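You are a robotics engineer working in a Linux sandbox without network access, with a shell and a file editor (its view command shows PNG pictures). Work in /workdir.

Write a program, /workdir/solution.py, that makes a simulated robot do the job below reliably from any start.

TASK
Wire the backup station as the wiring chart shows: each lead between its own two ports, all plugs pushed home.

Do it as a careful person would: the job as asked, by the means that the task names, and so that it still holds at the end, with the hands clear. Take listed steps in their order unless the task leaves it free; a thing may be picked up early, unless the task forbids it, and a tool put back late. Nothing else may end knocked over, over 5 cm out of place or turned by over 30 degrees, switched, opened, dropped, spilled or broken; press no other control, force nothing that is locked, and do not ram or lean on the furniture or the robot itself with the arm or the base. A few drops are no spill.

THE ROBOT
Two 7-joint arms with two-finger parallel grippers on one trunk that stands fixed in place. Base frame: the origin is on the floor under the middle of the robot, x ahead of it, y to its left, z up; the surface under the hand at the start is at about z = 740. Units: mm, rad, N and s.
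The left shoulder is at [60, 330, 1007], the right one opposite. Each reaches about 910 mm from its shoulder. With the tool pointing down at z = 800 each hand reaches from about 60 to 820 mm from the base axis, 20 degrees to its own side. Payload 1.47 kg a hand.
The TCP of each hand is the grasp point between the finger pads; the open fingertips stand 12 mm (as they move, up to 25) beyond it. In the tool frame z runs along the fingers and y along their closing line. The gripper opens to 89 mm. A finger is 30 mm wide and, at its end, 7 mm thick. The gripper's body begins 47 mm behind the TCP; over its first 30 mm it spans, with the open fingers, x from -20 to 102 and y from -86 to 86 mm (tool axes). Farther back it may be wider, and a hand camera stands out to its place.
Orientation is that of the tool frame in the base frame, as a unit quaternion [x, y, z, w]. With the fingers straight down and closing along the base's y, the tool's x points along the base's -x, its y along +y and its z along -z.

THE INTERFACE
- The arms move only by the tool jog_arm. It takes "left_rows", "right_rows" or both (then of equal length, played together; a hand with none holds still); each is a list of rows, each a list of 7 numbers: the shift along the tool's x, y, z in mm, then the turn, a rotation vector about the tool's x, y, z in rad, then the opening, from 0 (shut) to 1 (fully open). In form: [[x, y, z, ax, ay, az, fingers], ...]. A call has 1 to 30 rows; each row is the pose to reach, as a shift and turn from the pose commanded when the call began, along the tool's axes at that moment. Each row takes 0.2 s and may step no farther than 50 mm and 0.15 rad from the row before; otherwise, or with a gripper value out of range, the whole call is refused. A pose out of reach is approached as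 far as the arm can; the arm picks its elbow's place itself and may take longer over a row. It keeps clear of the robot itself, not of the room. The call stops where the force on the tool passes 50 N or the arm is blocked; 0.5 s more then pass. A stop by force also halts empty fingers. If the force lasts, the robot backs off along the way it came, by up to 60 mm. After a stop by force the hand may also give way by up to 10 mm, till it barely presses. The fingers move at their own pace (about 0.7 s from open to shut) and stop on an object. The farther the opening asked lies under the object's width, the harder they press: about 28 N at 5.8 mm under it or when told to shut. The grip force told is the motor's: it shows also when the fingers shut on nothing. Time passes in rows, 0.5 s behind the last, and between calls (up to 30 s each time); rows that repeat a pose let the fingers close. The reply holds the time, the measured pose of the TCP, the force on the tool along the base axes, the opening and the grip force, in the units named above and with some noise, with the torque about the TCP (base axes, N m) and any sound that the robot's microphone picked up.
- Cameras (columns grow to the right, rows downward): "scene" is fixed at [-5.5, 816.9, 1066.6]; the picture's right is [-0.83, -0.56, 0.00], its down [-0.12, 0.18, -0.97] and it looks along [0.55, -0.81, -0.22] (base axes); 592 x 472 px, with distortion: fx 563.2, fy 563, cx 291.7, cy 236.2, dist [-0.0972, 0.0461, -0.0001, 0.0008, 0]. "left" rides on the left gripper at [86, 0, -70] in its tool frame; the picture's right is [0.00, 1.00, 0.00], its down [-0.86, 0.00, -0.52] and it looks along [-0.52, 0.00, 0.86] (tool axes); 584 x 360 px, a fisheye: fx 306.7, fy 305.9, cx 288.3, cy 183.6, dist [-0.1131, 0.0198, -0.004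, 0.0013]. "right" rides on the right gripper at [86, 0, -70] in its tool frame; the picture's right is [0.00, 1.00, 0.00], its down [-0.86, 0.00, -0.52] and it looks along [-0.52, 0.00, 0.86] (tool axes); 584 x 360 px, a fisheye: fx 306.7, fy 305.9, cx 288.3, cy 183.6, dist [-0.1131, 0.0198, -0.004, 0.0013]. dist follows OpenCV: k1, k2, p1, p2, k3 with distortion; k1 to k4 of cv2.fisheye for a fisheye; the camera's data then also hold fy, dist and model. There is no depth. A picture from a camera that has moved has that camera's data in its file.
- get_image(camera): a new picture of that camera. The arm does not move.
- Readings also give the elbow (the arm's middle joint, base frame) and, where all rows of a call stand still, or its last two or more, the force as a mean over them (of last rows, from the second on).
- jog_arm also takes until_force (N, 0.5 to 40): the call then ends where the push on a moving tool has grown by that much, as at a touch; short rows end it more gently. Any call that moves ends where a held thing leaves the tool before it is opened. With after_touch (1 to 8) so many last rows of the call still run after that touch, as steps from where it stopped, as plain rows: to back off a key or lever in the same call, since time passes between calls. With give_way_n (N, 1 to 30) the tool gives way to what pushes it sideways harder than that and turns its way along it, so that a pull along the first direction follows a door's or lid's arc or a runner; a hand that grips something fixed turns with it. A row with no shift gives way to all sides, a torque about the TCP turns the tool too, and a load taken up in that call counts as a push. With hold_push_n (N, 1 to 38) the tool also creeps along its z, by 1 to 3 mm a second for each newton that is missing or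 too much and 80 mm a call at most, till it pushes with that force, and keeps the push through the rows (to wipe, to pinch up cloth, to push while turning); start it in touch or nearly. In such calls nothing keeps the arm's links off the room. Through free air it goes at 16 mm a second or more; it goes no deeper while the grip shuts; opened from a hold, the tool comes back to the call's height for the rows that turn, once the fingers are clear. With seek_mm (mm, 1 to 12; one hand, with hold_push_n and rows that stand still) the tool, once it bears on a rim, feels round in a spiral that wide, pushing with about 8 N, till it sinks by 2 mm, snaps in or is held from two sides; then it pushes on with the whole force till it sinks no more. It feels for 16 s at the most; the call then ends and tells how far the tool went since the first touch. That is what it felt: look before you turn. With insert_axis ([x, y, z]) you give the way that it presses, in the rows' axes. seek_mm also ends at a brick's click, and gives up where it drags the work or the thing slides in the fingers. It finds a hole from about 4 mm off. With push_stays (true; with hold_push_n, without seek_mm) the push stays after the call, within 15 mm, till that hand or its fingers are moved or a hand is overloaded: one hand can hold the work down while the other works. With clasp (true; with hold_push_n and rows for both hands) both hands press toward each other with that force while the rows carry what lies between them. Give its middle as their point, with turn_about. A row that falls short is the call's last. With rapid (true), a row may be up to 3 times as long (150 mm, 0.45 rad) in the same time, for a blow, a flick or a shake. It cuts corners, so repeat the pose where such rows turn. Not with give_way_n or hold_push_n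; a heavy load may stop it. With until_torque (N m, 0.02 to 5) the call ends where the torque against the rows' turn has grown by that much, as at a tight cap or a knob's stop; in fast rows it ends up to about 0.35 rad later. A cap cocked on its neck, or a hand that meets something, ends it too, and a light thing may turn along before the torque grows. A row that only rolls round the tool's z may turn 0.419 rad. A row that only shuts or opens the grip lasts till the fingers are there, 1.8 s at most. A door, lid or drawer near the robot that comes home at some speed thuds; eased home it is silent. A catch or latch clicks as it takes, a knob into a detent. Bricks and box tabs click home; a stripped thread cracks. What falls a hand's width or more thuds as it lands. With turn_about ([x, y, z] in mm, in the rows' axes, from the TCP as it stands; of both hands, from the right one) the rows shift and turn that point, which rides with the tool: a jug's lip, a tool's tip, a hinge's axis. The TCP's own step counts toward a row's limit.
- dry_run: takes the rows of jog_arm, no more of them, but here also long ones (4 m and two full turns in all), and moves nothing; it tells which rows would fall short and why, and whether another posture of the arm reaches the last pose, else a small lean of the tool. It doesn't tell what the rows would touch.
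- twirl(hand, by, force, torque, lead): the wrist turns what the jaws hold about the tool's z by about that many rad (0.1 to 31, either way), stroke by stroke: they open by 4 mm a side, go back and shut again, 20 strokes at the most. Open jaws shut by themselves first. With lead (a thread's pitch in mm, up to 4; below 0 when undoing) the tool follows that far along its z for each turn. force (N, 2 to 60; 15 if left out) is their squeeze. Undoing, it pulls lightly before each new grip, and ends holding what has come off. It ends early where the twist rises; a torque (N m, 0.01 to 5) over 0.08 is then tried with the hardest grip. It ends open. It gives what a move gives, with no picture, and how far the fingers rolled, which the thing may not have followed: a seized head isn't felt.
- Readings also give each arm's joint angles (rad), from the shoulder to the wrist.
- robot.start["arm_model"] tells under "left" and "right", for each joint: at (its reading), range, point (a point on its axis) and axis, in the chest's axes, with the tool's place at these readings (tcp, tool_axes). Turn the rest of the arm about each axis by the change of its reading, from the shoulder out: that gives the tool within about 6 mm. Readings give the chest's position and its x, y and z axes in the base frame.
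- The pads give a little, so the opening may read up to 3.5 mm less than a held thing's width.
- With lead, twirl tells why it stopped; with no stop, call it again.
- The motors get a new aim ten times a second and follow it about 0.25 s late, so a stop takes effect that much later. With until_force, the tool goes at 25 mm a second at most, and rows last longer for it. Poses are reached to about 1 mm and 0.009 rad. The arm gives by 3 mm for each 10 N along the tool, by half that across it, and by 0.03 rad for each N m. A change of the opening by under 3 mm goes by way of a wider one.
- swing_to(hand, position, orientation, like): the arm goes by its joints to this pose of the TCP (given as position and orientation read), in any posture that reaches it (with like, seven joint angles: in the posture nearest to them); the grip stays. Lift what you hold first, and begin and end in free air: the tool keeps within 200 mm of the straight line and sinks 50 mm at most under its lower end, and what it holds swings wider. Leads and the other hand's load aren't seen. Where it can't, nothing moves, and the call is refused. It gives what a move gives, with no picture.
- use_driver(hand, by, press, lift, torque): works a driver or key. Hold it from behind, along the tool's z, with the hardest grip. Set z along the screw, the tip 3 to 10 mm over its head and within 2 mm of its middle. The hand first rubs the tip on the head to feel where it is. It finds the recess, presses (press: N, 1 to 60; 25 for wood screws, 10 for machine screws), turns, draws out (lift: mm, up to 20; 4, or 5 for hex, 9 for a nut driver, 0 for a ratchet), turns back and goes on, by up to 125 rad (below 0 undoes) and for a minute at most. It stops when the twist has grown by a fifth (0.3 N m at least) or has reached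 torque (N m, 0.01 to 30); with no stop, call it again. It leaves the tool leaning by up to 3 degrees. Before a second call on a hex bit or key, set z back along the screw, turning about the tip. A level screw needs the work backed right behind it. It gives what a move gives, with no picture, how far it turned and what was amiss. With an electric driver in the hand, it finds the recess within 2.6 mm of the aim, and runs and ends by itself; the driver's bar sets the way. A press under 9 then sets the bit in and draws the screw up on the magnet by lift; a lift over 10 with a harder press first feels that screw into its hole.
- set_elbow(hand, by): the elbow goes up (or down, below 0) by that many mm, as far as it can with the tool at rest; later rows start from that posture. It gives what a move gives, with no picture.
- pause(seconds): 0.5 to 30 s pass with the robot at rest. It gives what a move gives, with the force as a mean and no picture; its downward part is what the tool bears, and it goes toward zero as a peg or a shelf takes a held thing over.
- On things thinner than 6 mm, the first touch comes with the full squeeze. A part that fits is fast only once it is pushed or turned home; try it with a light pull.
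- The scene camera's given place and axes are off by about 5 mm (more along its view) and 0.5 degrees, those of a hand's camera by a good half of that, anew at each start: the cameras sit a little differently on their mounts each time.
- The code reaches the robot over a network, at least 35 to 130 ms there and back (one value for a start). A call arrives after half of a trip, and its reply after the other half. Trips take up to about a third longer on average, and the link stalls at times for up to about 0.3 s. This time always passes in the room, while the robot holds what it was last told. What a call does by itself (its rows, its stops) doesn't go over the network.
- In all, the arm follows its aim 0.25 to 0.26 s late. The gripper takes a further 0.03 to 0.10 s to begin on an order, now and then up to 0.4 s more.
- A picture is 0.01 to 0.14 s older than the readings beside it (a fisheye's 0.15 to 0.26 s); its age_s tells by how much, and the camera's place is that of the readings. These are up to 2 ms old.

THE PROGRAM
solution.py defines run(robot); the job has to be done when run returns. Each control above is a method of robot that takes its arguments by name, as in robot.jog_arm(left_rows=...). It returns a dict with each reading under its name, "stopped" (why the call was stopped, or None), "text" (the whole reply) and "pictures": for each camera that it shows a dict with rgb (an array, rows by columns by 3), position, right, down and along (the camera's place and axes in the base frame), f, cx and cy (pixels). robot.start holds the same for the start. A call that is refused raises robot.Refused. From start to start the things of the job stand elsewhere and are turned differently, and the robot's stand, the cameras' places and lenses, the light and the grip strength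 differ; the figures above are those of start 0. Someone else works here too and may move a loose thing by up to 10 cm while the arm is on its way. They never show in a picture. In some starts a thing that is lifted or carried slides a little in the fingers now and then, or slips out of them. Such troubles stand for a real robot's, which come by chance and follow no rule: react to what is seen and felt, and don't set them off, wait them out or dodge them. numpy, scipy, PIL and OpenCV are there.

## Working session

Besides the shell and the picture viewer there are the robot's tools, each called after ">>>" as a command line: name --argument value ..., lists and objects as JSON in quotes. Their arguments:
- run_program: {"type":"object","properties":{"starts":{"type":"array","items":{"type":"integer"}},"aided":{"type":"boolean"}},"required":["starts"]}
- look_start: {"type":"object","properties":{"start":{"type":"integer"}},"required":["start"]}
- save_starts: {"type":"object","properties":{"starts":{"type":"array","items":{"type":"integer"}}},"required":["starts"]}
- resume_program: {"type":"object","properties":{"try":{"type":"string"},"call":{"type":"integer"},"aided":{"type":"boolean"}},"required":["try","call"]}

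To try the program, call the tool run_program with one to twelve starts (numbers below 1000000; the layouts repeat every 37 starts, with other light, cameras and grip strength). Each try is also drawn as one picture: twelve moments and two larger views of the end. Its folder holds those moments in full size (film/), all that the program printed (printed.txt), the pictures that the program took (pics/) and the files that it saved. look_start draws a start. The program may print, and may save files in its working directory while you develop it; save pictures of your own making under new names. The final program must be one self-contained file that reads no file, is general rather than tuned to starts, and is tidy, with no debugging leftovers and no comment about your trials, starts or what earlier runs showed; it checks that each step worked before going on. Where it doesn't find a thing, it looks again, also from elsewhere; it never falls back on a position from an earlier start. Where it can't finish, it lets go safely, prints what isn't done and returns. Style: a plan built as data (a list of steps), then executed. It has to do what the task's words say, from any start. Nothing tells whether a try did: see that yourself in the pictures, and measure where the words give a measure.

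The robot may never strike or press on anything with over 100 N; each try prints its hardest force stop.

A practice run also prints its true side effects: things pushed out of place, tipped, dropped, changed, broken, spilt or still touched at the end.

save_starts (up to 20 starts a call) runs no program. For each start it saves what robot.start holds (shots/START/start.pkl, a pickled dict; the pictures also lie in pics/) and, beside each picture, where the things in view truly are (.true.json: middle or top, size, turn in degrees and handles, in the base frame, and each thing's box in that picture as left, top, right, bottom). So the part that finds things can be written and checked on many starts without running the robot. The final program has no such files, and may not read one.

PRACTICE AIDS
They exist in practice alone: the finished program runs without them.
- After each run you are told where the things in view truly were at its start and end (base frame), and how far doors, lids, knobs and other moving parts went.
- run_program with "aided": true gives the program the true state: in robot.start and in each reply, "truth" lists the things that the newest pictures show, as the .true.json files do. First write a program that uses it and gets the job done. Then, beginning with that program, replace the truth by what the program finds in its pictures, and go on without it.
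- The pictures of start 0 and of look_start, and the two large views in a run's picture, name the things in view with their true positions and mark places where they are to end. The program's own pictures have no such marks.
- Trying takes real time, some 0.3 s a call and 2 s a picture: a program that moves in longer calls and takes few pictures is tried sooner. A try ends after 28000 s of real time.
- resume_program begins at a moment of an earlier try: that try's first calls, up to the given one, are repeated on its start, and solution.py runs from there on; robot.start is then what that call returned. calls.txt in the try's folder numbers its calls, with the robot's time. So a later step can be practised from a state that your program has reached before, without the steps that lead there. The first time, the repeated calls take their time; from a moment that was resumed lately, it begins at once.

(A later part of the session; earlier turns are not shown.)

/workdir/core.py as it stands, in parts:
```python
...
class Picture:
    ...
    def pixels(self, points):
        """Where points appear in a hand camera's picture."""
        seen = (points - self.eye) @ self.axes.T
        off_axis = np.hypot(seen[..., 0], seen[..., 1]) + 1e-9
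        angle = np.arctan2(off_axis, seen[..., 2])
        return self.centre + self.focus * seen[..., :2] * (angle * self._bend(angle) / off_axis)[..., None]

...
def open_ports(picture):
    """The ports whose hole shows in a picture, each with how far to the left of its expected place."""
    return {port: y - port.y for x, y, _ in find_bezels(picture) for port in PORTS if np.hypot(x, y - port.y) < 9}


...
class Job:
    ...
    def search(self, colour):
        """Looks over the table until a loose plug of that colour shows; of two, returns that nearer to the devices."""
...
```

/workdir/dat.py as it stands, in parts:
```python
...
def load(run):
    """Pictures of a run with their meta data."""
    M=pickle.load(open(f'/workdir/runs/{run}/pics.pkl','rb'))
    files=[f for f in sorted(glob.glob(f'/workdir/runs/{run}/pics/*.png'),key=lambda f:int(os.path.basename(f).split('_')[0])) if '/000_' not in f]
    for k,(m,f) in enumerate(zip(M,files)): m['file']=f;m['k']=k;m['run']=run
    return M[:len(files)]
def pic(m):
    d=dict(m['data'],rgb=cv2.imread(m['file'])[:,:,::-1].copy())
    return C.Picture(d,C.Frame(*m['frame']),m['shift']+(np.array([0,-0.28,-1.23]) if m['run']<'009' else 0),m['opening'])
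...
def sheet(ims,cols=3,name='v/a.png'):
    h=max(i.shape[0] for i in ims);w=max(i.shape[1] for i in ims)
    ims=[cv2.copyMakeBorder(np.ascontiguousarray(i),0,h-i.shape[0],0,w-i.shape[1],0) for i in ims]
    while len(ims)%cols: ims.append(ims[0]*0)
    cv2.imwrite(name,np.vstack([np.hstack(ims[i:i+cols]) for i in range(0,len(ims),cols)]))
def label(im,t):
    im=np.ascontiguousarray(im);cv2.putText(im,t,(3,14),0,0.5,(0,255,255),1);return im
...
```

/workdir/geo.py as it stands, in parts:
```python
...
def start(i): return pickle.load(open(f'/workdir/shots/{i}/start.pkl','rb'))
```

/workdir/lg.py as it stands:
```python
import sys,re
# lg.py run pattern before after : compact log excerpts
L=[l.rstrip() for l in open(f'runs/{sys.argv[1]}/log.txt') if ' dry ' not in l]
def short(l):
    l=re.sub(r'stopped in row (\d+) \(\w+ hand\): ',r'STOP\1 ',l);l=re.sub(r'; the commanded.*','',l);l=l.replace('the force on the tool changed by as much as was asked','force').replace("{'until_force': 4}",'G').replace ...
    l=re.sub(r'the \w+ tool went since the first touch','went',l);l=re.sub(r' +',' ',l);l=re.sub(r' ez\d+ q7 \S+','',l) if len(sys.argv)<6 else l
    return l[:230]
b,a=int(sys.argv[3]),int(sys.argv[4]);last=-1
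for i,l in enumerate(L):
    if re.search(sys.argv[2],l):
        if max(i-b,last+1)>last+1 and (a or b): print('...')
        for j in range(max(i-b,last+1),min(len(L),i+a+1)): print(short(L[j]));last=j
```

View /workdir/v/a.png

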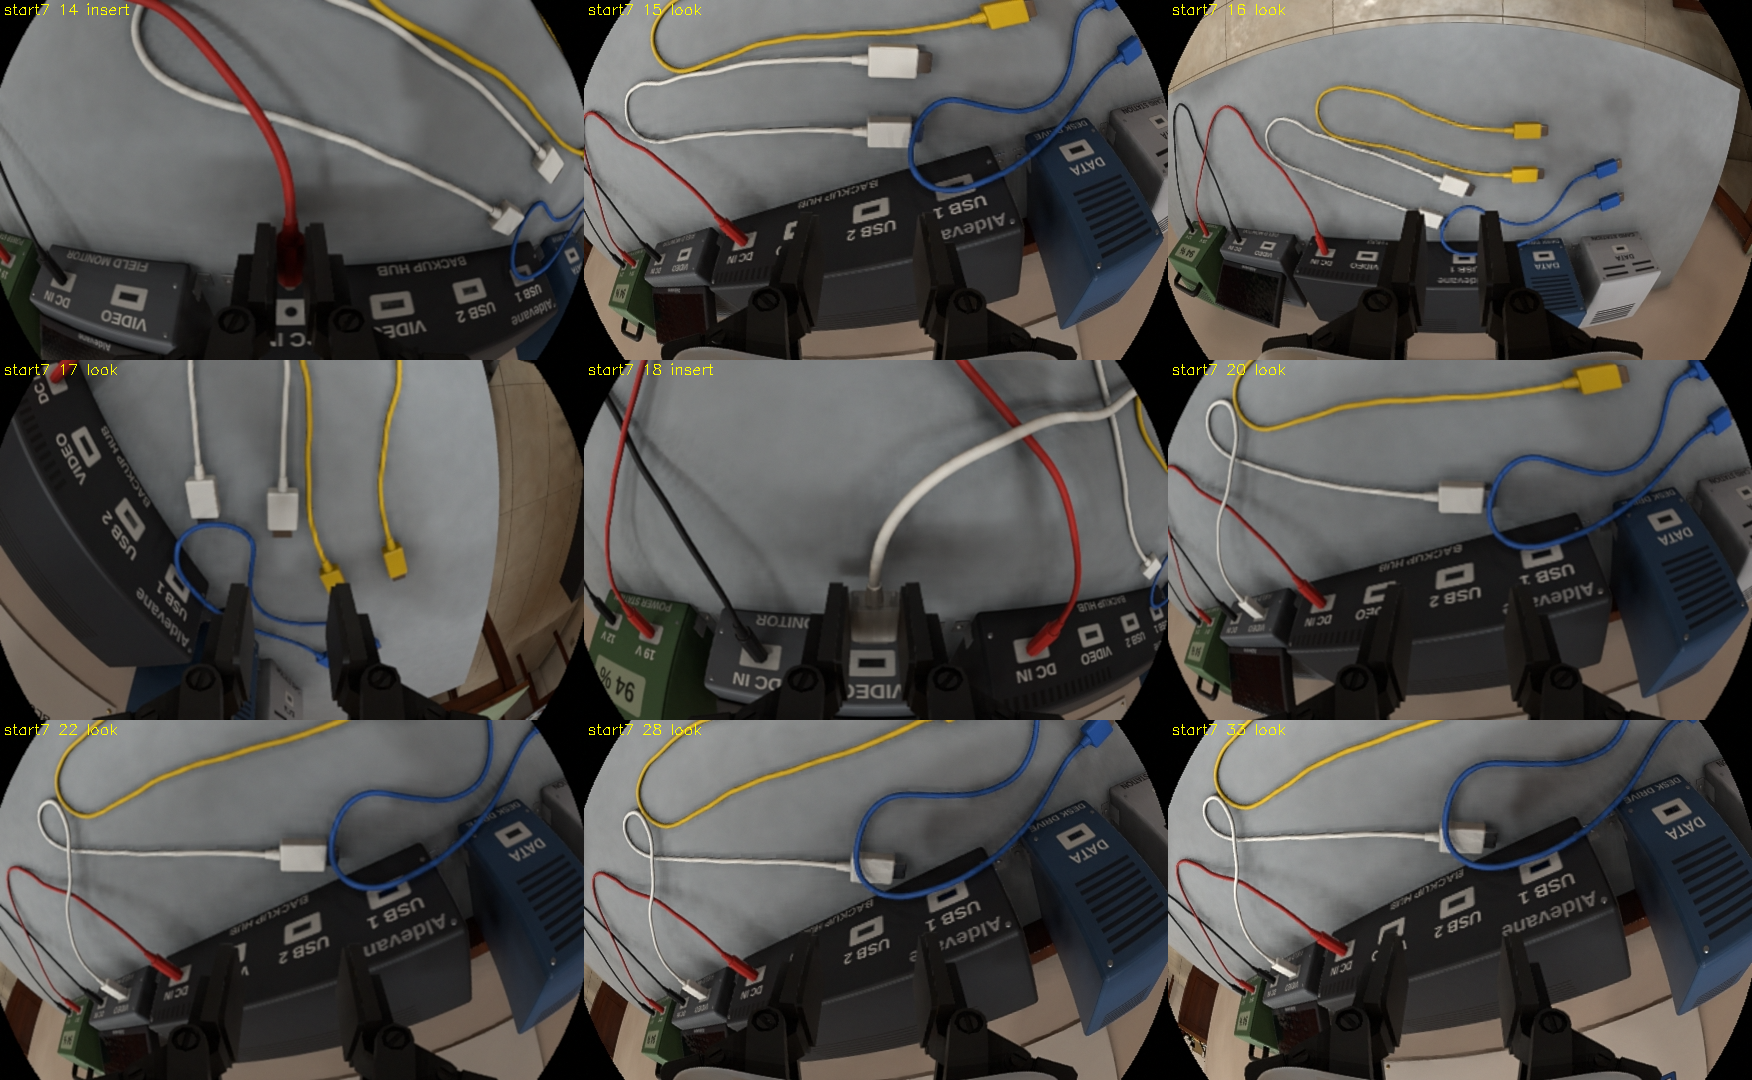

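```bash
cd /workdir; python lg.py 010_start21 '^connect hub USB 2' 0 130 | grep  '^grasp\|!! [^c]\|^insert\|^put_down\|^draw\|^tip\|PIC\|^connect\|seek' | head -50 | cut -c1-150;  python lg.py 010_start24 '^connect hub USB 2' 0 130 | grep  '^grasp\|!! [^c]\|^insert\|^put_down\|^draw\|^tip\|PIC\|^connect\|seek' | head -40 | cut -c1-150
```

```text
connect hub USB 2
 #272 PIC 27 ['look', 'look_closely']
grasp blue@[ -4. 455.]/50/s0.68 Grip(left [-14.7 464. 29.2]y320p20r0 turn-90 home=None) 0
draw_out hub USB 2
 #285 PIC 28 ['look', 'look_closely']
 #288 PIC 29 ['look', 'look_closely']
grasp blue@[-55. 488.]/58/s0.77 Grip(left [-59.7 480.4 27.4]y58p8r0 turn0 home=[-24. 91. 57.9]y0p8r0) 0
insert hub USB 2 Grip(left [-59.7 480.4 27.4]y58p8r0 turn0 home=[-24. 91. 57.9]y0p8r0)
 #299 PIC 30 ['insert', 'connect']
 #302 t613.1 l [-22.1 91.1 58.9]y-0p5r1 F[-0. 0. 0.] w16.7 {seek5} went: [7.3, -0.9, 1.1] heard: snap STOP5 sank
connect card station DATA
 #310 PIC 31 ['look', 'look_over']
 #314 PIC 32 ['look', 'look_closely']
grasp blue@[-39. 411.]/70/s0.55 Grip(left [-52.1 415.8 29.2]y-20p20r0 turn-90 home=None) 0
 !! grasp a finger came down on something beside the blue plug
connect card station DATA
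 #324 PIC 33 ['look', 'look_closely']
grasp blue@[-41. 412.]/70/s0.55E Grip(left [-54.1 416.8 29.2]y340p20r0 turn-90 home=None) 0
draw_out card station DATA
 !! draw_out the left hand fell short: STOP2 the force on the tool passed its limit at 50 N (the readings are from after the stop)
put_down
connect card station DATA
connect hub USB 2
 #565 PIC 40 ['look', 'look_over']
 #569 PIC 41 ['look', 'look_closely']
grasp blue@[ 64. 468.]/100/s0.63 Grip(left [ 62.4 476.8 27.4]y280p8r0 turn180 home=None) 0
draw_out hub USB 2
 #585 PIC 42 ['look', 'look_closely']
grasp blue@[-79. 469.]/114/s0.69E Grip(left [-75.4 460.8 27.4]y114p8r0 turn0 home=[-24. 91. 57.9]y0p8r0) 0
tip_over
 !! grasp the blue plug stood on its edge
connect hub USB 2
 #601 PIC 43 ['look', 'look_over']
 #604 PIC 44 ['look', 'look_closely']
grasp blue@[-77. 469.]/120/s0.70E Grip(left [-89.1 462. 29.2]y30p20r0 turn-90 home=None) 0
 !! grasp a finger came down on something beside the blue plug
connect hub USB 2
 #614 PIC 45 ['look', 'look_closely']
grasp blue@[-77. 471.]/120/s0.55 Grip(left [-91.5 462.6 29.7]y30p27r0 turn-90 home=None) 0
put_down hub USB 2
 #633 PIC 46 ['look', 'look_closely']
grasp blue@[-107. 359.]/120/s0.68E Grip(left [-102.5 351.2 27.4]y120p8r0 turn0 home=[-24. 91. 57.9]y0p8r0) 0
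tip_over
 !! grasp the blue plug stood on its edge
connect hub USB 2
 #649 PIC 47 ['look', 'look_over']
 #652 PIC 48 ['look', 'look_closely']
grasp blue@[-105. 360.]/120/s0.65E Grip(left [-99.3 350. 28.5]y120p14r0 turn0 home=[-26.5 91. 59. ]y0p14r0) 0
tip_over
 !! grasp the blue plug stood on its edge
connect card station DATA
 #668 PIC 49 ['look', 'look_over']
 #671 PIC 50 ['look', 'look_closely']
grasp blue@[-103. 359.]/124/s0.67E Grip(left [-98. 351.6 27.4]y124p8r0 turn0 home=[-24. 375. 57.9]y0p8r0) 0
tip_over
 !! grasp the blue plug stood on its edge
connect card station DATA
 #686 PIC 51 ['look', 'look_over']
 #689 PIC 52 ['look', 'look_closely']
grasp blue@[-103. 360.]/124/s0.67E Grip(left [-98. 352.6 27.4]y124p8r0 turn0 home=[-24. 375. 57.9]y0p8r0) 0
tip_over
 !! grasp the blue plug stood on its edge
```

```bash
cd /workdir; python dat.py 010_start21:27,29,31,33,35,38 010_start24:40,41,42,46,47,49
```

```text
(no output)
```

View /workdir/v/a.png

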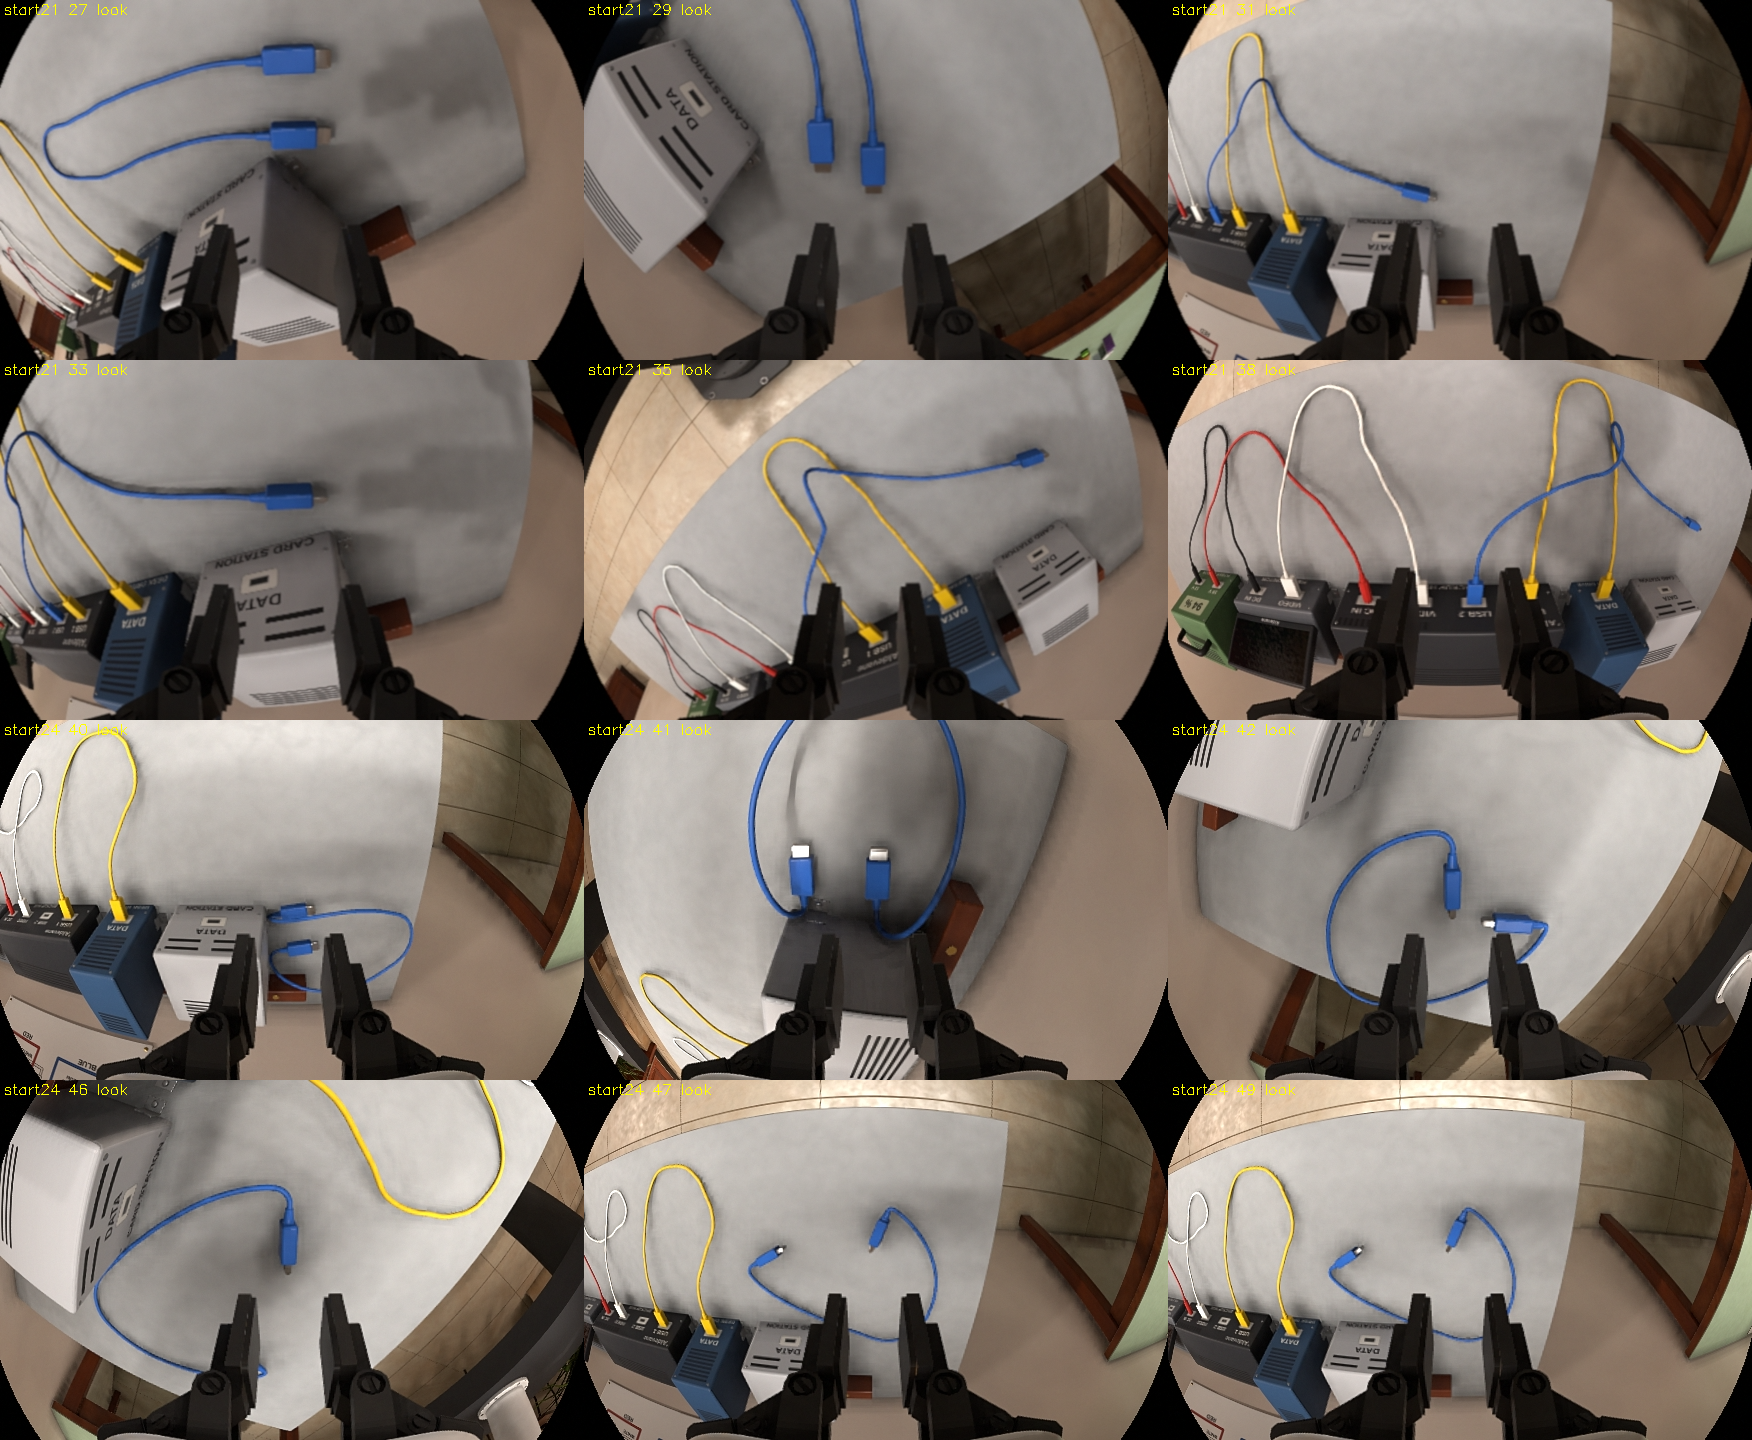

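```bash
cd /workdir; cat > t9.py <<'E'
from dat import *
import sys
ims=[]
for run in sys.argv[1:]:
    for m in load(run):
        if m['stack'][0]!='look': continue
        p=pic(m);o=[q for q in C.open_ports(p) if q.name in m['filled']]
        for q in o:
            at=p.pixels(np.array([0,q.y,36.]));print(run,m['k'],q.name,at,p.eye)
            im=cv2.imread(m['file']);x,y=at.astype(int)
            c=cv2.copyMakeBorder(im,50,50,50,50,0)[y:y+100,x:x+100]
            ims.append(label(cv2.resize(c,None,fx=4,fy=4,interpolation=cv2.INTER_CUBIC),f"{run} {m['k']}"))
if ims: sheet(ims,4)
E
python t9.py $(ls runs | grep 010_); python lg.py 010_start13 'out of reach' 7 0 | cut -c1-150 | grep -v '!! connect'; python lg.py 010_start24 'out of reach' 7 0 | cut -c1-150| grep -v '!! connect'
```

```text
010_start15 31 hub USB 1 [25.1 54.9] [-202.9  168.7  194.8]
010_start21 60 hub USB 2 [300.3 198.3] [-324.1   73.7  291.9]
...
 #298 t504.3 r [-154.9 -19.1 96. ]y-292p14r-0 F[-1. -0. -0.] w28.0
 #299 t505.3 r [-154.8 -17.8 45.3]y-292p14r0 F[0. 0. 1.] w28.0
 #300 t507.7 r [-154.2 -19.1 29. ]y-292p14r0 F[1. 0. 0.] w28.0 G
 #301 t508.9 r [-154. -19.1 29. ]y-292p14r-0 F[-1. 1. 0.] w20.8
insert monitor VIDEO Grip(right [-155.3 -18.7 28.5]y-292p14r0 turn0 home=[ -26.5 -140. 59. ]y-360p14r0)
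 #302 t510.3 r [-153.6 -18.9 79.8]y-292p14r0 F[ 0. -1. -1.] w20.8
 #303 t511.3 r [-154.3 -18.2 95.5]y-292p14r-0 F[ 1. -1. -2.] w20.8
 #304 t513.3 r [ -93.2 -103.4 96.7]y-339p14r0 F[ 1. -0. -1.] w21.1 right hand out of reach, approached as far as the arm can: row 7 (row 7: joint 1, 7
 #305 t514.1 r [ -92.2 -106.7 96.6]y-340p14r0 F[ 1. 0. -0.] w21.1 right hand out of reach, approached as far as the arm can: row 1 (row 1: joint 1, 7 
 !! insert the right hand fell short: out of reach
...
 #355 t589.8 r [-154.5 -16.9 93.7]y-294p8r-0 F[-0. -0. 0.] w28.2
 #356 t591.6 r [-154.2 -17. 45.4]y-294p8r-0 F[ 1. -0. 1.] w28.2
 #357 t594.0 r [-154.4 -17. 26.9]y-294p8r-0 F[-1. 0. -0.] w28.2 G
 #358 t595.2 r [-153.5 -16.6 28.1]y-294p8r-0 F[0. 1. 0.] w21.2
insert monitor VIDEO Grip(right [-153.6 -17.2 27.4]y-294p8r0 turn0 home=[ -24. -140. 57.9]y-360p8r0)
 #359 t596.6 r [-154.3 -17.2 80.2]y-294p8r-0 F[-0. 0. 0.] w20.6
 #360 t597.4 r [-154.7 -17.4 94.5]y-294p8r-0 F[-0. 1. -0.] w20.6
 #361 t600.2 r [ -95.5 -100.1 95.5]y-337p8r1 F[ 0. 0. -0.] w20.9 right hand out of reach, approached as far as the arm can: row 7 (row 7: joint 1, 7 a
 #362 t601.0 r [ -94.5 -104.3 95.4]y-338p8r1 F[ 0. -0. -0.] w20.9 right hand out of reach, approached as far as the arm can: row 1 (row 1: joint 1, 7 
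 !! insert the right hand fell short: out of reach
...
 #317 t534.2 r [-210.3 -92.1 45.3]y-224p14r-0 F[ 0. -1. -0.] w31.1
 #318 t536.6 r [-210.6 -90.1 29.9]y-224p14r-0 F[-0. -0. 0.] w31.1 G
 #319 t537.7 r [-210.6 -90.3 28.3]y-224p14r-0 F[-0. 1. -0.] w31.1 G
 #320 t539.1 r [-210.5 -90.3 28.5]y-224p14r-0 F[-2. 0. -0.] w20.7
insert monitor VIDEO Grip(right [-210.7 -92. 28.5]y-224p14r0 turn0 home=[ -26.5 -140. 59. ]y-360p14r0)
 #321 t540.6 r [-211.1 -90.5 80.3]y-224p14r-0 F[-0. -1. 0.] w20.7
 #322 t541.4 r [-210.6 -90.5 95.2]y-224p14r-0 F[ 0. 0. -0.] w20.7
 #323 t545.5 r [ -83.1 -135.4 96.5]y-344p14r1 F[ 0. -0. -0.] w21.2 right hand out of reach, approached as far as the arm can: row 17 (row 17: joint 1,
 #324 t546.3 r [ -82.5 -135.9 95.6]y-345p14r1 F[ 0. -1. -0.] w21.2 right hand out of reach, approached as far as the arm can: row 1 (row 1: joint 1, 7
 !! insert the right hand fell short: out of reach
...
 #455 t711.2 r [-230. -116.5 46.5]y-220p14r-0 F[ 0. -0. -1.] w31.0
 #456 t712.1 r [-232.2 -117.8 45.3]y-220p14r-0 F[ 0. -1. 0.] w31.0
 #457 t714.5 r [-231.9 -117.7 28.2]y-220p14r0 F[0. 0. 1.] w31.0 G
 #458 t715.9 r [-232. -117.6 28.3]y-220p14r0 F[-0. -0. 0.] w20.7
insert monitor VIDEO Grip(right [-231.2 -117.4 28.5]y-220p14r0 turn0 home=[ -26.5 -140. 59. ]y-360p14r0)
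 #459 t717.3 r [-232.8 -116.7 79.4]y-220p14r-0 F[ 0. -0. 0.] w20.7
 #460 t718.3 r [-232.8 -117.5 95.1]y-220p14r-0 F[ 1. -0. -0.] w20.7
 #461 t722.3 r [ -86.3 -138.9 96.4]y-344p15r0 F[-0. -0. 0.] w21.1 right hand out of reach, approached as far as the arm can: row 17 (row 17: joint 1, 
 #462 t723.1 r [ -85.8 -139.9 96.4]y-345p14r1 F[0. 0. 0.] w21.1 right hand out of reach, approached as far as the arm can: row 1 (row 1: joint 1, 7 at
 !! insert the right hand fell short: out of reach
```

View /workdir/v/a.png

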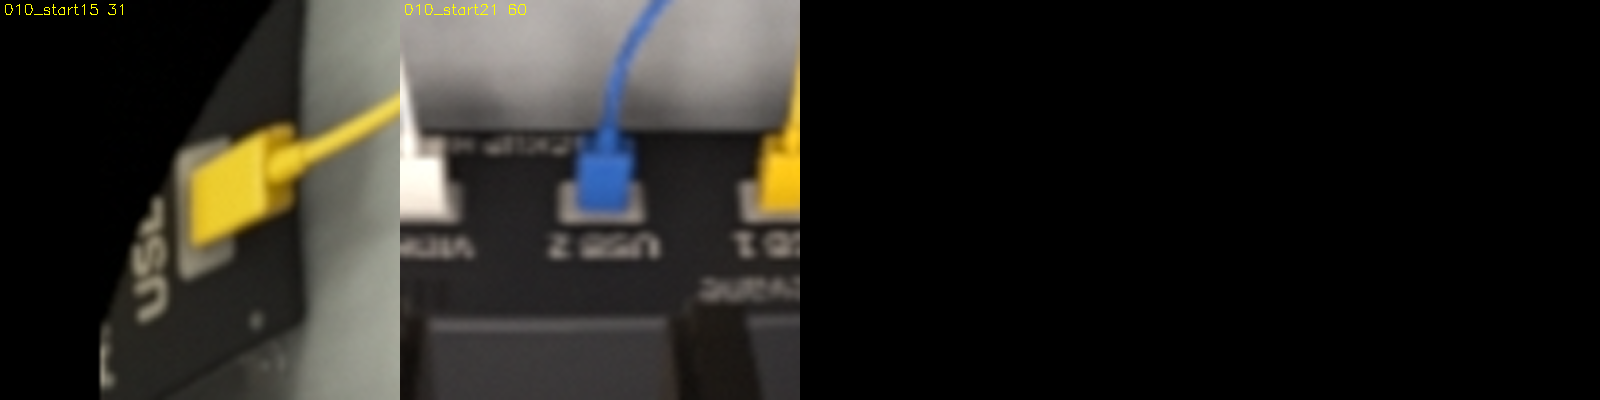

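```bash
cd /workdir; grep -E '#(2[89][0-9]|30[0-9]) ' runs/010_start13/log.txt | cut -c1-230 | sed 's/  */ /g' | grep -v PIC | cut -c1-200; grep -E '#(15[1-9]|16[0-2]) ' runs/010_start7/log.txt | cut -c1-100; python - <<'E'
import pickle
S=pickle.load(open('/workdir/shots/13/start.pkl','rb'))
for j in S['arm_model']['right']['joints'] if 'joints' in S['arm_model']['right'] else S['arm_model']['right']: print(j)
E
grep -E '^(29[5-9]|30[0-5])' runs/010_start13/calls.txt | cut -c1-200
```

```text
 #281 t462.7 r [-193.1 -14.3 80.7]y-276p14r-0 F[1. 0. 0.] w20.5 ez1254 q7 2.295 
 #282 t463.5 r [-193. -14.2 95.4]y-276p14r-0 F[0. 0. 1.] w20.5 ez1260 q7 2.276 
 #283 t465.3 r [-164.3 -48. 95.8]y-318p14r0 F[ 1. -0. -1.] w21.3 ez1278 q7 2.937 
 #284 t466.5 r [-164.7 -48.1 40.9]y-318p14r0 F[-1. -0. 0.] w21.3 ez1258 q7 3.082 
 #285 t468.5 r [-164.9 -48.2 29. ]y-318p14r0 F[ 1. -0. -0.] w21.3 ez1252 q7 3.081 {'until_force': 4}
 #286 t469.7 r [-165. -48.2 29.1]y-318p14r0 F[ 0. 0. -0.] w31.9 ez1252 q7 3.081 
 #287 t470.5 r [-172.1 -54.3 65.6]y-318p14r-0 F[ 0. -1. -0.] w31.9 ez1270 q7 2.986 
 #288 dry right hand would fall short: row 6, 7 (row 6: joint 1, 7 at its end (1 is at the shoulder); short by 65.0 mm and 0.384 rad; another posture of the arm reaches the last po
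 #290 t473.6 r [-171.3 -54.7 96.2]y-318p14r0 F[ 1. -1. -1.] w31.0 ez1282 q7 2.882 
 #291 t478.2 r [-169. -51.3 108.5]y-164p11r-0 F[0. 0. 0.] w31.0 ez1194 q7 0.59 
 #292 t482.8 r [-165.5 -49. 120.8]y-11p7r-0 F[ 0. -0. 0.] w31.0 ez1154 q7 -1.78 
 #293 t484.8 r [-164.7 -47.4 124.9]y42p6r0 F[0. 1. 1.] w31.0 ez1115 q7 -2.744 
 #296 t498.5 r [-159.8 -34.6 111.3]y-114p10r-0 F[-0. -1. -0.] w28.0 ez1186 q7 -0.143 
 #297 t503.1 r [-155.4 -21.6 97.8]y-269p13r0 F[ 0. 1. -0.] w28.0 ez1241 q7 2.138 
 #298 t504.3 r [-154.9 -19.1 96. ]y-292p14r-0 F[-1. -0. -0.] w28.0 ez1255 q7 2.527 
 #299 t505.3 r [-154.8 -17.8 45.3]y-292p14r0 F[0. 0. 1.] w28.0 ez1237 q7 2.597 
 #300 t507.7 r [-154.2 -19.1 29. ]y-292p14r0 F[1. 0. 0.] w28.0 ez1230 q7 2.615 {'until_force': 4}
 #301 t508.9 r [-154. -19.1 29. ]y-292p14r-0 F[-1. 1. 0.] w20.8 ez1230 q7 2.616 
 #302 t510.3 r [-153.6 -18.9 79.8]y-292p14r0 F[ 0. -1. -1.] w20.8 ez1252 q7 2.538 
 #303 t511.3 r [-154.3 -18.2 95.5]y-292p14r-0 F[ 1. -1. -2.] w20.8 ez1257 q7 2.52 
 #304 t513.3 r [ -93.2 -103.4 96.7]y-339p14r0 F[ 1. -0. -1.] w21.1 ez1267 q7 3.054 right hand out of reach, approached as far as the arm can: row 7 (row 7: joint 1, 7 at its end (1 is at the shoulder)
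 #305 t514.1 r [ -92.2 -106.7 96.6]y-340p14r0 F[ 1. 0. -0.] w21.1 ez1269 q7 3.067 right hand out of reach, approached as far as the arm can: row 1 (row 1: joint 1, 7 at its end (1 is at the shoulder);
 #306 t515.1 r [ -92.2 -106.8 96.4]y-340p14r0 F[0. 0. 0.] w21.1 ez1269 q7 3.067 
 #308 t516.5 r [ -92.1 -106.8 96.5]y-340p14r0 F[-0. -0. -1.] w21.1 ez1269 q7 3.067 
 #309 t518.6 r [-209.1 -11.4 94.6]y-292p14r0 F[-0. -0. -1.] w20.4 ez1287 q7 2.351 
      #151 t299.4 r [-96.1 129.6 125.6]y-292p6r-0 F[ 0.  0. -0.] w30.8 ez1118 q7 2.128 
      #152 PIC 17 ['look', 'look_closely']
      #154 t309.6 r [-92.4 127.3  96.9]y-292p14r0 F[-0.  1.  0.] w44.9 ez1120 q7 1.981 
      #155 t310.5 r [-93.9 126.2  48.3]y-292p14r0 F[-0. -0.  0.] w44.9 ez1101 q7 1.948 
      #156 t311.3 r [-91.7 126.4  46.4]y-292p14r-0 F[ 1. -0. -0.] w44.9 ez1103 q7 1.95 
      #157 t313.6 r [-90.3 126.5  26.5]y-292p14r-0 F[ 1. -1.  0.] w44.9 ez1090 q7 1.936 {'until_forc
      #158 t315.9 r [-90.6 126.4  27.4]y-292p14r-0 F[1. 1. 3.] w21.2 ez1091 q7 1.936 
      #159 t317.3 r [-92.2 127.7  79. ]y-292p14r-0 F[ 0. -0. -0.] w21.2 ez1114 q7 1.976 
      #160 t318.1 r [-91.2 127.7  92.4]y-292p14r-0 F[ 0.  0. -0.] w21.2 ez1118 q7 1.983 
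      #161 t320.9 r [ -67.1 -140.2   93.6]y-360p14r-0 F[ 0.  1. -0.] w21.1 ez1126 q7 2.66 
      #162 t321.8 r [ -64.9 -139.1   56.4]y-360p14r-0 F[ 0.  1. -0.] w21.1 ez1110 q7 2.648 
at
range
point
axis
slides
tcp
tool_axes
295 491.2 s dry_run
296 498.5 s jog_arm
297 503.1 s jog_arm
298 504.3 s jog_arm
299 505.3 s jog_arm
300 507.7 s jog_arm
301 508.9 s jog_arm
302 510.3 s jog_arm
303 511.3 s jog_arm
304 513.3 s jog_arm
305 514.1 s jog_arm
```

```bash
cd /workdir; cp solution.py /tmp/sol_keep.py; cat > solution.py <<'E'
import time
def run(robot):
    for w in (None,31,27,22,15,5):
        if w:
            r=robot.jog_arm(left_rows=[[0,0,0,0,0,0,w/89]]*3)
            print(w,r['left_grip_width'],r['left_position'],r['left_contact_force'],r['left_grip_force'])
        time.sleep(0.3)
        r=robot.get_image(camera='left')
        T=r['truth'];T=T['things'] if isinstance(T,dict) else T
        print([(t['centre'],t['yaw'],t['tilt'],t['foot_top_z']) for t in T if t['name']=='white plug'])
E
```

```text
(no output)
```

>>> resume_program --try "010_start7" --call 141 --aided true

```text
start 7: the program ran to its end; ended at 319 s after 11 calls; force stops 2, the hardest at 50 N; side effects: white lead b is still touched; picture: runs/011_start7/film.png
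truly, at the start (base frame, mm): blue lead middle [666.0, 174.0, 753.0]; blue plug middle [587.0, 278.0, 745.0], turned 22.0 degrees; blue plug middle [637.0, 298.0, 745.0], turned 22.0 degrees; yellow lead middle [542.0, 36.0, 742.0]; yellow plug middle [542.0, 169.0, 745.0], turned 2.0 degrees; yellow plug middle [596.0, 171.0, 745.0], turned 2.0 degrees; white lead middle [580.0, -48.0, 742.0]; white plug middle [609.0, 91.0, 745.0], turned -23.0 degrees; white plug middle [659.0, 70.0, 745.0], turned -23.0 degrees; red lead middle [567.0, -358.0, 742.0]; red plug middle [515.0, -225.0, 746.0], turned 11.0 degrees; red plug middle [568.0, -216.0, 746.0], turned 10.0 degrees; black lead middle [502.0, -292.0, 743.0]; black plug middle [471.0, -151.0, 746.0], turned -4.0 degrees; black plug middle [524.0, -155.0, 746.0], turned -4.0 degrees
truly, at the end (base frame, mm): blue lead middle [667.0, 176.0, 752.0]; blue plug middle [587.0, 278.0, 745.0], turned 22.0 degrees; blue plug middle [637.0, 298.0, 745.0], turned 21.0 degrees; yellow lead middle [542.0, 36.0, 742.0]; yellow plug middle [542.0, 169.0, 745.0], turned 2.0 degrees; yellow plug middle [596.0, 171.0, 745.0], turned 2.0 degrees; white lead middle [580.0, -47.0, 742.0]; white plug middle [609.0, 91.0, 745.0], turned -23.0 degrees; white plug middle [662.0, 70.0, 745.0], turned -26.0 degrees; red lead middle [528.0, -387.0, 743.0]; red plug middle [529.0, -238.0, 746.0], turned -15.0 degrees; red plug middle [673.0, -362.0, 747.0], turned -102.0 degrees; black lead middle [546.0, -408.0, 751.0]; black plug middle [651.0, -287.0, 746.0], turned -41.0 degrees; black plug middle [682.0, -426.0, 777.0], turned -90.0 degrees
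[([609.0, 91.0, 745.0], -23.0, 90, [740.0, 751.0]), ([659.0, 69.0, 746.0], -23.0, 89, [740.0, 752.0])]
31 30.9 [640.5, 73.9, 773.3] [1.4, 1.1, 0.9] 0.2
[([609.0, 91.0, 745.0], -23.0, 90, [740.0, 751.0]), ([659.0, 67.0, 745.0], -24.0, 90, [740.0, 751.0])]
27 27.8 [640.1, 73.8, 773.5] [-0.3, -0.3, 1.4] 2.3
[([609.0, 91.0, 745.0], -23.0, 90, [740.0, 751.0]), ([658.0, 66.0, 746.0], -24.0, 90, [740.0, 751.0])]
22 24.8 [639.6, 73.3, 773.5] [-0.1, 0.6, 0.9] 0.0
[([609.0, 91.0, 745.0], -23.0, 90, [740.0, 751.0]), ([660.0, 68.0, 745.0], -26.0, 90, [740.0, 751.0])]
15 14.9 [640.2, 72.8, 773.9] [0.4, -0.9, -0.2] 0.2
[([609.0, 91.0, 745.0], -23.0, 90, [740.0, 751.0]), ([662.0, 70.0, 745.0], -28.0, 90, [740.0, 751.0])]
5 4.0 [640.2, 72.7, 773.8] [0.2, 0.2, -0.2] 0.0
[([609.0, 91.0, 745.0], -23.0, 90, [740.0, 751.0]), ([662.0, 70.0, 745.0], -26.0, 90, [740.0, 751.0])]
```

```bash
cd /workdir; ls runs/011_start7/pics | tail -14; python - <<'E'
import cv2,glob,numpy as np
from dat import sheet,label
fs=sorted(glob.glob('runs/011_start7/pics/*left.png'))[-6:]
sheet([label(cv2.resize(cv2.imread(f)[170:340,190:390],None,fx=3,fy=3,interpolation=cv2.INTER_CUBIC),f[-14:]) for f in fs])
E
```

```text
172_left.json
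172_left.png
174_left.json
174_left.png
176_left.json
176_left.png
178_left.json
178_left.png
180_left.json
180_left.png
182_left.json
182_left.png
```

View /workdir/v/a.png

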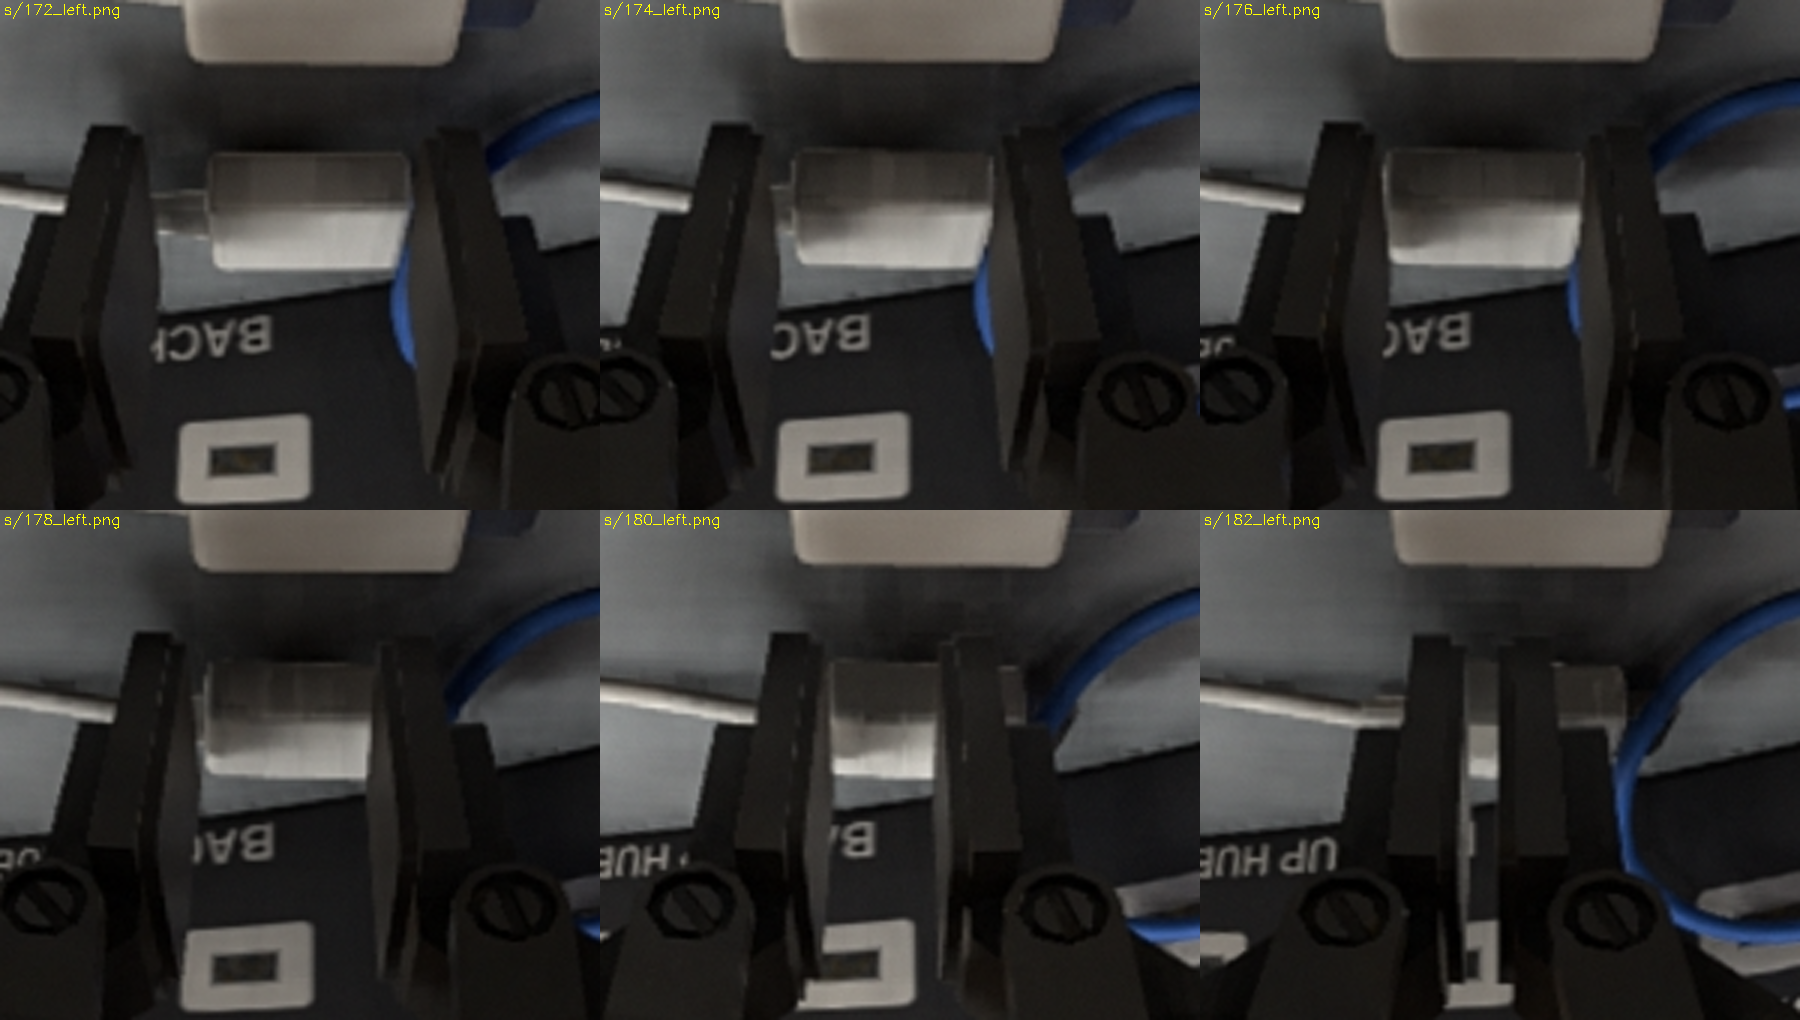

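```bash
cd /workdir; cp /tmp/sol_keep.py solution.py; for r in runs/009_* runs/010_*; do echo -n "$r "; python lg.py $(basename $r) '^feel_table' 0 9 | grep -E 'STOP|frame' | sed 's/y-\?[0-9]*p.*F/ F/' | tr '\n' ' ' | cut -c1-170; echo; done; python - <<'E'
import re,glob,numpy as np
# true height of the lowest finger corner at guarded stops and at closing
for f in sorted(glob.glob('runs/010_*/log.txt')):
    L=open(f).read().split('\n');z0=None;out=[]
    for i,l in enumerate(L):
        m=re.match(r'\s+frame \[\s*\S+\s+\S+\s+(\S+)\s*\]',l)
        if m: z0=float(m[1])
        if l.startswith('grasp') and 'turn0' in l:
            for k in L[i+1:i+9]:
                m=re.search(r' ([lr]) \[\s*(\S+)\s+(\S+)\s+(\S+)\s*\]y\S+?p(-?\d+)r.*F\[\s*\S+\s+\S+\s+(\S+)\s*\] w(\S+).*until_force',k)
                if m:
                    p=np.radians(int(m[5]));w=float(m[7]);fl=np.interp(w,[0,20,40,60],[24.6,24.8,23.8,20.8])
                    out.append(f"{m[1]}{float(m[4])+z0-740-fl*np.cos(p)-15*np.sin(p):.1f}"+('*' if 'stopped' in k else ''));break
    print(f[5:16],z0,' '.join(out[:16]))
E
```

```text
runs/009_start0  #15 t39.4 l [-174.3 -38.5 24.9] F[ 0. -0. 1.] w29.5 G STOP6 force  frame [5.469e+02 5.000e-01 7.406e+02] 0.14 

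runs/009_start13  #19 t43.7 r [-188. 21.7 25. ] F[1. 1. 1.] w29.5 G STOP10 force  frame [684.1 -86.1 740.7] 0.44 

runs/009_start16  #15 t44.0 l [-141.3 -100.3 25.1] F[-1. 1. 0.] w29.5 G STOP9 force  frame [594.8 50.4 740.8] 0.07 

runs/009_start4  #15 t41.3 l [-204.3 -81.4 25. ] F[-0. 0. 1.] w29.5 G STOP9 force  frame [596.4 1.2 740.7] -0.18 

runs/010_start12  #19 t46.9 l [-189.1 -19. 24.9] F[-1. -1. -1.] w30.0 G STOP8 force  frame [596.6 455.5 740.6] 44.94 

runs/010_start13  #16 t38.3 r [-187. 41.2 25. ] F[-0. -1. 0.] w29.4 G STOP9 force  frame [ 696.3 -100.8 740.7] -0.01 

runs/010_start15  #15 t35.4 l [-126.1 -20.1 25. ] F[-1. 0. -0.] w29.5 G STOP7 force  frame [546.1 49.9 740.7] -0.01 

runs/010_start16  #15 t35.9 l [-141.5 -100.4 25.1] F[-0. 0. 0.] w29.7 G STOP9 force  frame [595. 50.6 740.8] 0.11 

runs/010_start19  #15 t39.5 l [-140.5 -61.2 24.9] F[ 1. 1. -0.] w29.6 G STOP10 force  frame [696.8 -52.4 740.6] 0.05 

runs/010_start20  #18 t47.4 l [-173.1 -180.2 24.9] F[0. 0. 0.] w29.6 G STOP9 force  frame [646.3 99. 740.6] 0.19 

runs/010_start21  #15 t36.1 l [-201.6 -80. 25. ] F[-0. 0. 0.] w29.8 G STOP8 force  frame [696.6 -50.4 740.7] -0.05 

runs/010_start24  #17 t44.5 r [-124.2 -39.1 25.1] F[1. 1. 1.] w29.5 G STOP10 force  frame [ 697.2 -100.6 740.8] 0.45 

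runs/010_start26  #15 t33.8 l [-206.2 -60.5 24.9] F[ 1. -1. 0.] w29.4 G STOP8 force  frame [544.4 -51.4 740.6] 0.04 

runs/010_start33  #15 t36.9 l [-187.6 -280.6 25. ] F[-0. -0. 1.] w29.5 G STOP10 force  frame [594. 48.7 740.7] 0.12 

runs/010_start4  #15 t34.1 l [-204.1 -79.9 25. ] F[-0. -0. 0.] w30.1 G STOP8 force  frame [596.5 0.8 740.7] -0.02 

runs/010_start7  #15 t35.2 l [-189.3 -60.4 27.7] F[-1. 1. 0.] w30.3 G STOP7 force  frame [695.8 -49.5 743.4] -0.02 

010_start12 740.6 l1.3 l2.1 l1.4 l1.3 l3.5 l2.2 l1.8 l1.9 l1.3 l2.1
010_start13 740.7 r2.1 r2.5 r2.1 r0.8 r2.0 r0.9 r2.4 r2.2 r3.4 r2.4 r1.7 r1.4 l1.1 l0.5 l2.2 l2.1
010_start15 740.7 r1.0 l2.4 r1.2 r2.9 r1.6 l0.6* l1.8 l2.9 l0.8 l2.7 l2.0 l1.0
010_start16 740.8 r0.5 r3.4 r3.6 l1.2 l0.9 l2.2 l6.4 l1.6 l0.6* l1.1
010_start19 740.6 r0.5* r0.6 r1.7 r0.7 r1.2 l4.0* l1.3 l11.4* l3.2 l1.5 l0.8 l0.6
010_start20 740.6 r1.6 l1.7 r1.8 l1.6 l0.8 l2.1 l3.4 l1.2 l1.9 l4.0
010_start21 740.7 r1.6 r0.6* r2.0 r1.4 r2.0 r2.6 l1.4 l4.4* l1.5 l1.1 l1.2 l0.7* l2.1 l0.9 l0.9 l2.0
010_start24 740.8 r3.4 r1.2 r1.2 r1.2 r1.9 r1.5 r2.2 r2.6 r3.5 r2.1 r2.6 r3.2 r3.3 r1.8 r3.5 r0.9
010_start26 740.6 r0.4* r0.6* r1.4 l3.8 l1.5 l2.2 l1.8 l0.8 l1.3 l2.1
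010_start33 740.7 r1.7 l1.8 r2.1 l2.1 l2.2 l1.1 l1.8 l1.0 l1.9 l1.4 l0.9
010_start4/ 740.7 r0.6 r1.8 r2.3 l0.5 l2.0 l4.9 l2.1 l2.2 l1.0 l1.3
010_start7/ 743.4 r3.7 r4.3 r5.2 r4.6 r6.2 r3.9 l4.0 l11.6* l5.0 l5.0 l3.7 l5.2
```

```bash
cd /workdir; cat > st.py <<'E'
import re,glob,sys
# one line per grasp: kind, result
for f in sorted(glob.glob(f'runs/{sys.argv[1]}*/log.txt')):
    L=[l for l in open(f).read().split('\n')]
    out=[]
    for i,l in enumerate(L):
        if l.startswith('grasp'):
            m=re.match(r'grasp (\w+)@\[\s*(\S+?)\.?\s+(\S+?)\.?\s*\]/(\S+)/s\S+?(E?) Grip\((\w)\w+ .*?\]y(\S+?)p(\S+?)r(\S+) turn(\S+) home=(\S)',l)
            j=i+1
            while j<len(L) and L[j].startswith('      '): j+=1
            nxt=L[j]
            tag=(m[1][0] if m[1]!='black' else 'k')+m[5]+('' if m[10]=='0' else f'[{m[10]}]')+(f'r{m[9]}' if m[9] not in('0','-0') else '')+(f'x{m[2]}' if m[10]!='0' or m[9] not in('0','-0') else '')
            if nxt.startswith('insert'):
                k=j+1
                while k<len(L) and L[k].startswith('      '): k+=1
                n=sum('seek_mm' in x for x in L[j:k])
                tag+=('!ins' if '!!' in L[k] else '+'*n)
            elif '!!' in nxt: tag+='!'+(re.search(r'reads (\S+)',nxt)[1] if 'reads' in nxt else nxt.split()[3])
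            else: tag+=':'+nxt[:4]
            out.append(tag)
    print(f[5:].split('/')[0],' '.join(out[:34]))
E
python st.py 010
```

```text
010_start12 k+ k+ r+ r+ w+ w+ b[-90]x-52:draw b+ b+ y+ y+
010_start13 r[-90]x-43:draw r+ w[-90]x-31:draw r+ k+ k+ w:put_ w:put_ w:put_ w:put_ w:put_ w!ins w:put_ w!ins w+ y+ y!2.6 y+ b+ b+ w[180]x-39!finger w+
010_start15 k+ k+ r[-90]x-46:draw r+ w:draw w:draw r+ w+ w[-90]x-17:draw w+ y+ y+ b+ b+
010_start16 k[-90]x-47:draw k+ r[-90]x-37:draw k+ r+ r+ w+ w+ y+ y+ b+ b+
010_start19 k+ k+ r+ r+ w[-90]x-41:draw w+ w+ y!29.1 y!finger y+ y+ b+ b+
010_start20 r+ r+ k+ k+ w+ w+ y+ y+ b[-90]x-7:draw b+ b+
010_start21 k[-90]x-46:draw k+ k!ins k+ r[-90]x-73:put_ r+ r+ w+ w+ y+ y+ b[-90]x-4:draw b+ b[-90]x-39!finger bE[-90]x-41:draw bE:tip_ bE:tip_ bE:tip_ bE:tip_ bE:tip_ bE:tip_ bE:tip_ bE:tip_ bE:tip_ bE:tip_
010_start24 r[-90]x-29:draw r+ w[-90]x-43:draw w:draw r!ins r+ k+ k+ w[-90]x-29:draw w:put_ w:put_ w!ins w:put_ w:put_ w!14.7 w:put_ w!ins w!23.6 w+ y+ y+ b[180]x64:draw bE:tip_ bE[-90]x-77!finger b[-90]x-77:put_ bE:tip_ bE:tip_ bE:tip_ bE:tip_ bE:tip_ bE:tip_ w+ b[-90]x-94:put_ b!19.2
010_start26 k+ r[-90]x-57:draw k+ r+ r+ w+ w[90]x-22:draw w+ y+ b[-90]x-62:draw y+ b+ b+
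010_start33 r+ r+ k+ k+ w[-90]x-58:draw w+ w+ y+ b:draw y+ b+ b+
010_start4 k+ r[-90]x-48:draw k+ r+ r+ w[-90]x-46:draw w+ w+ y+ y+ b+ b+
010_start7 k!ins k+ k+ r+ r+ w[-90]x-42!0.0 w+ w[-90]x-43!0.1 w[-90]x-34!3.5 y!ins y!finger y+ y+ b[-90]x-56:draw b+ b+
```

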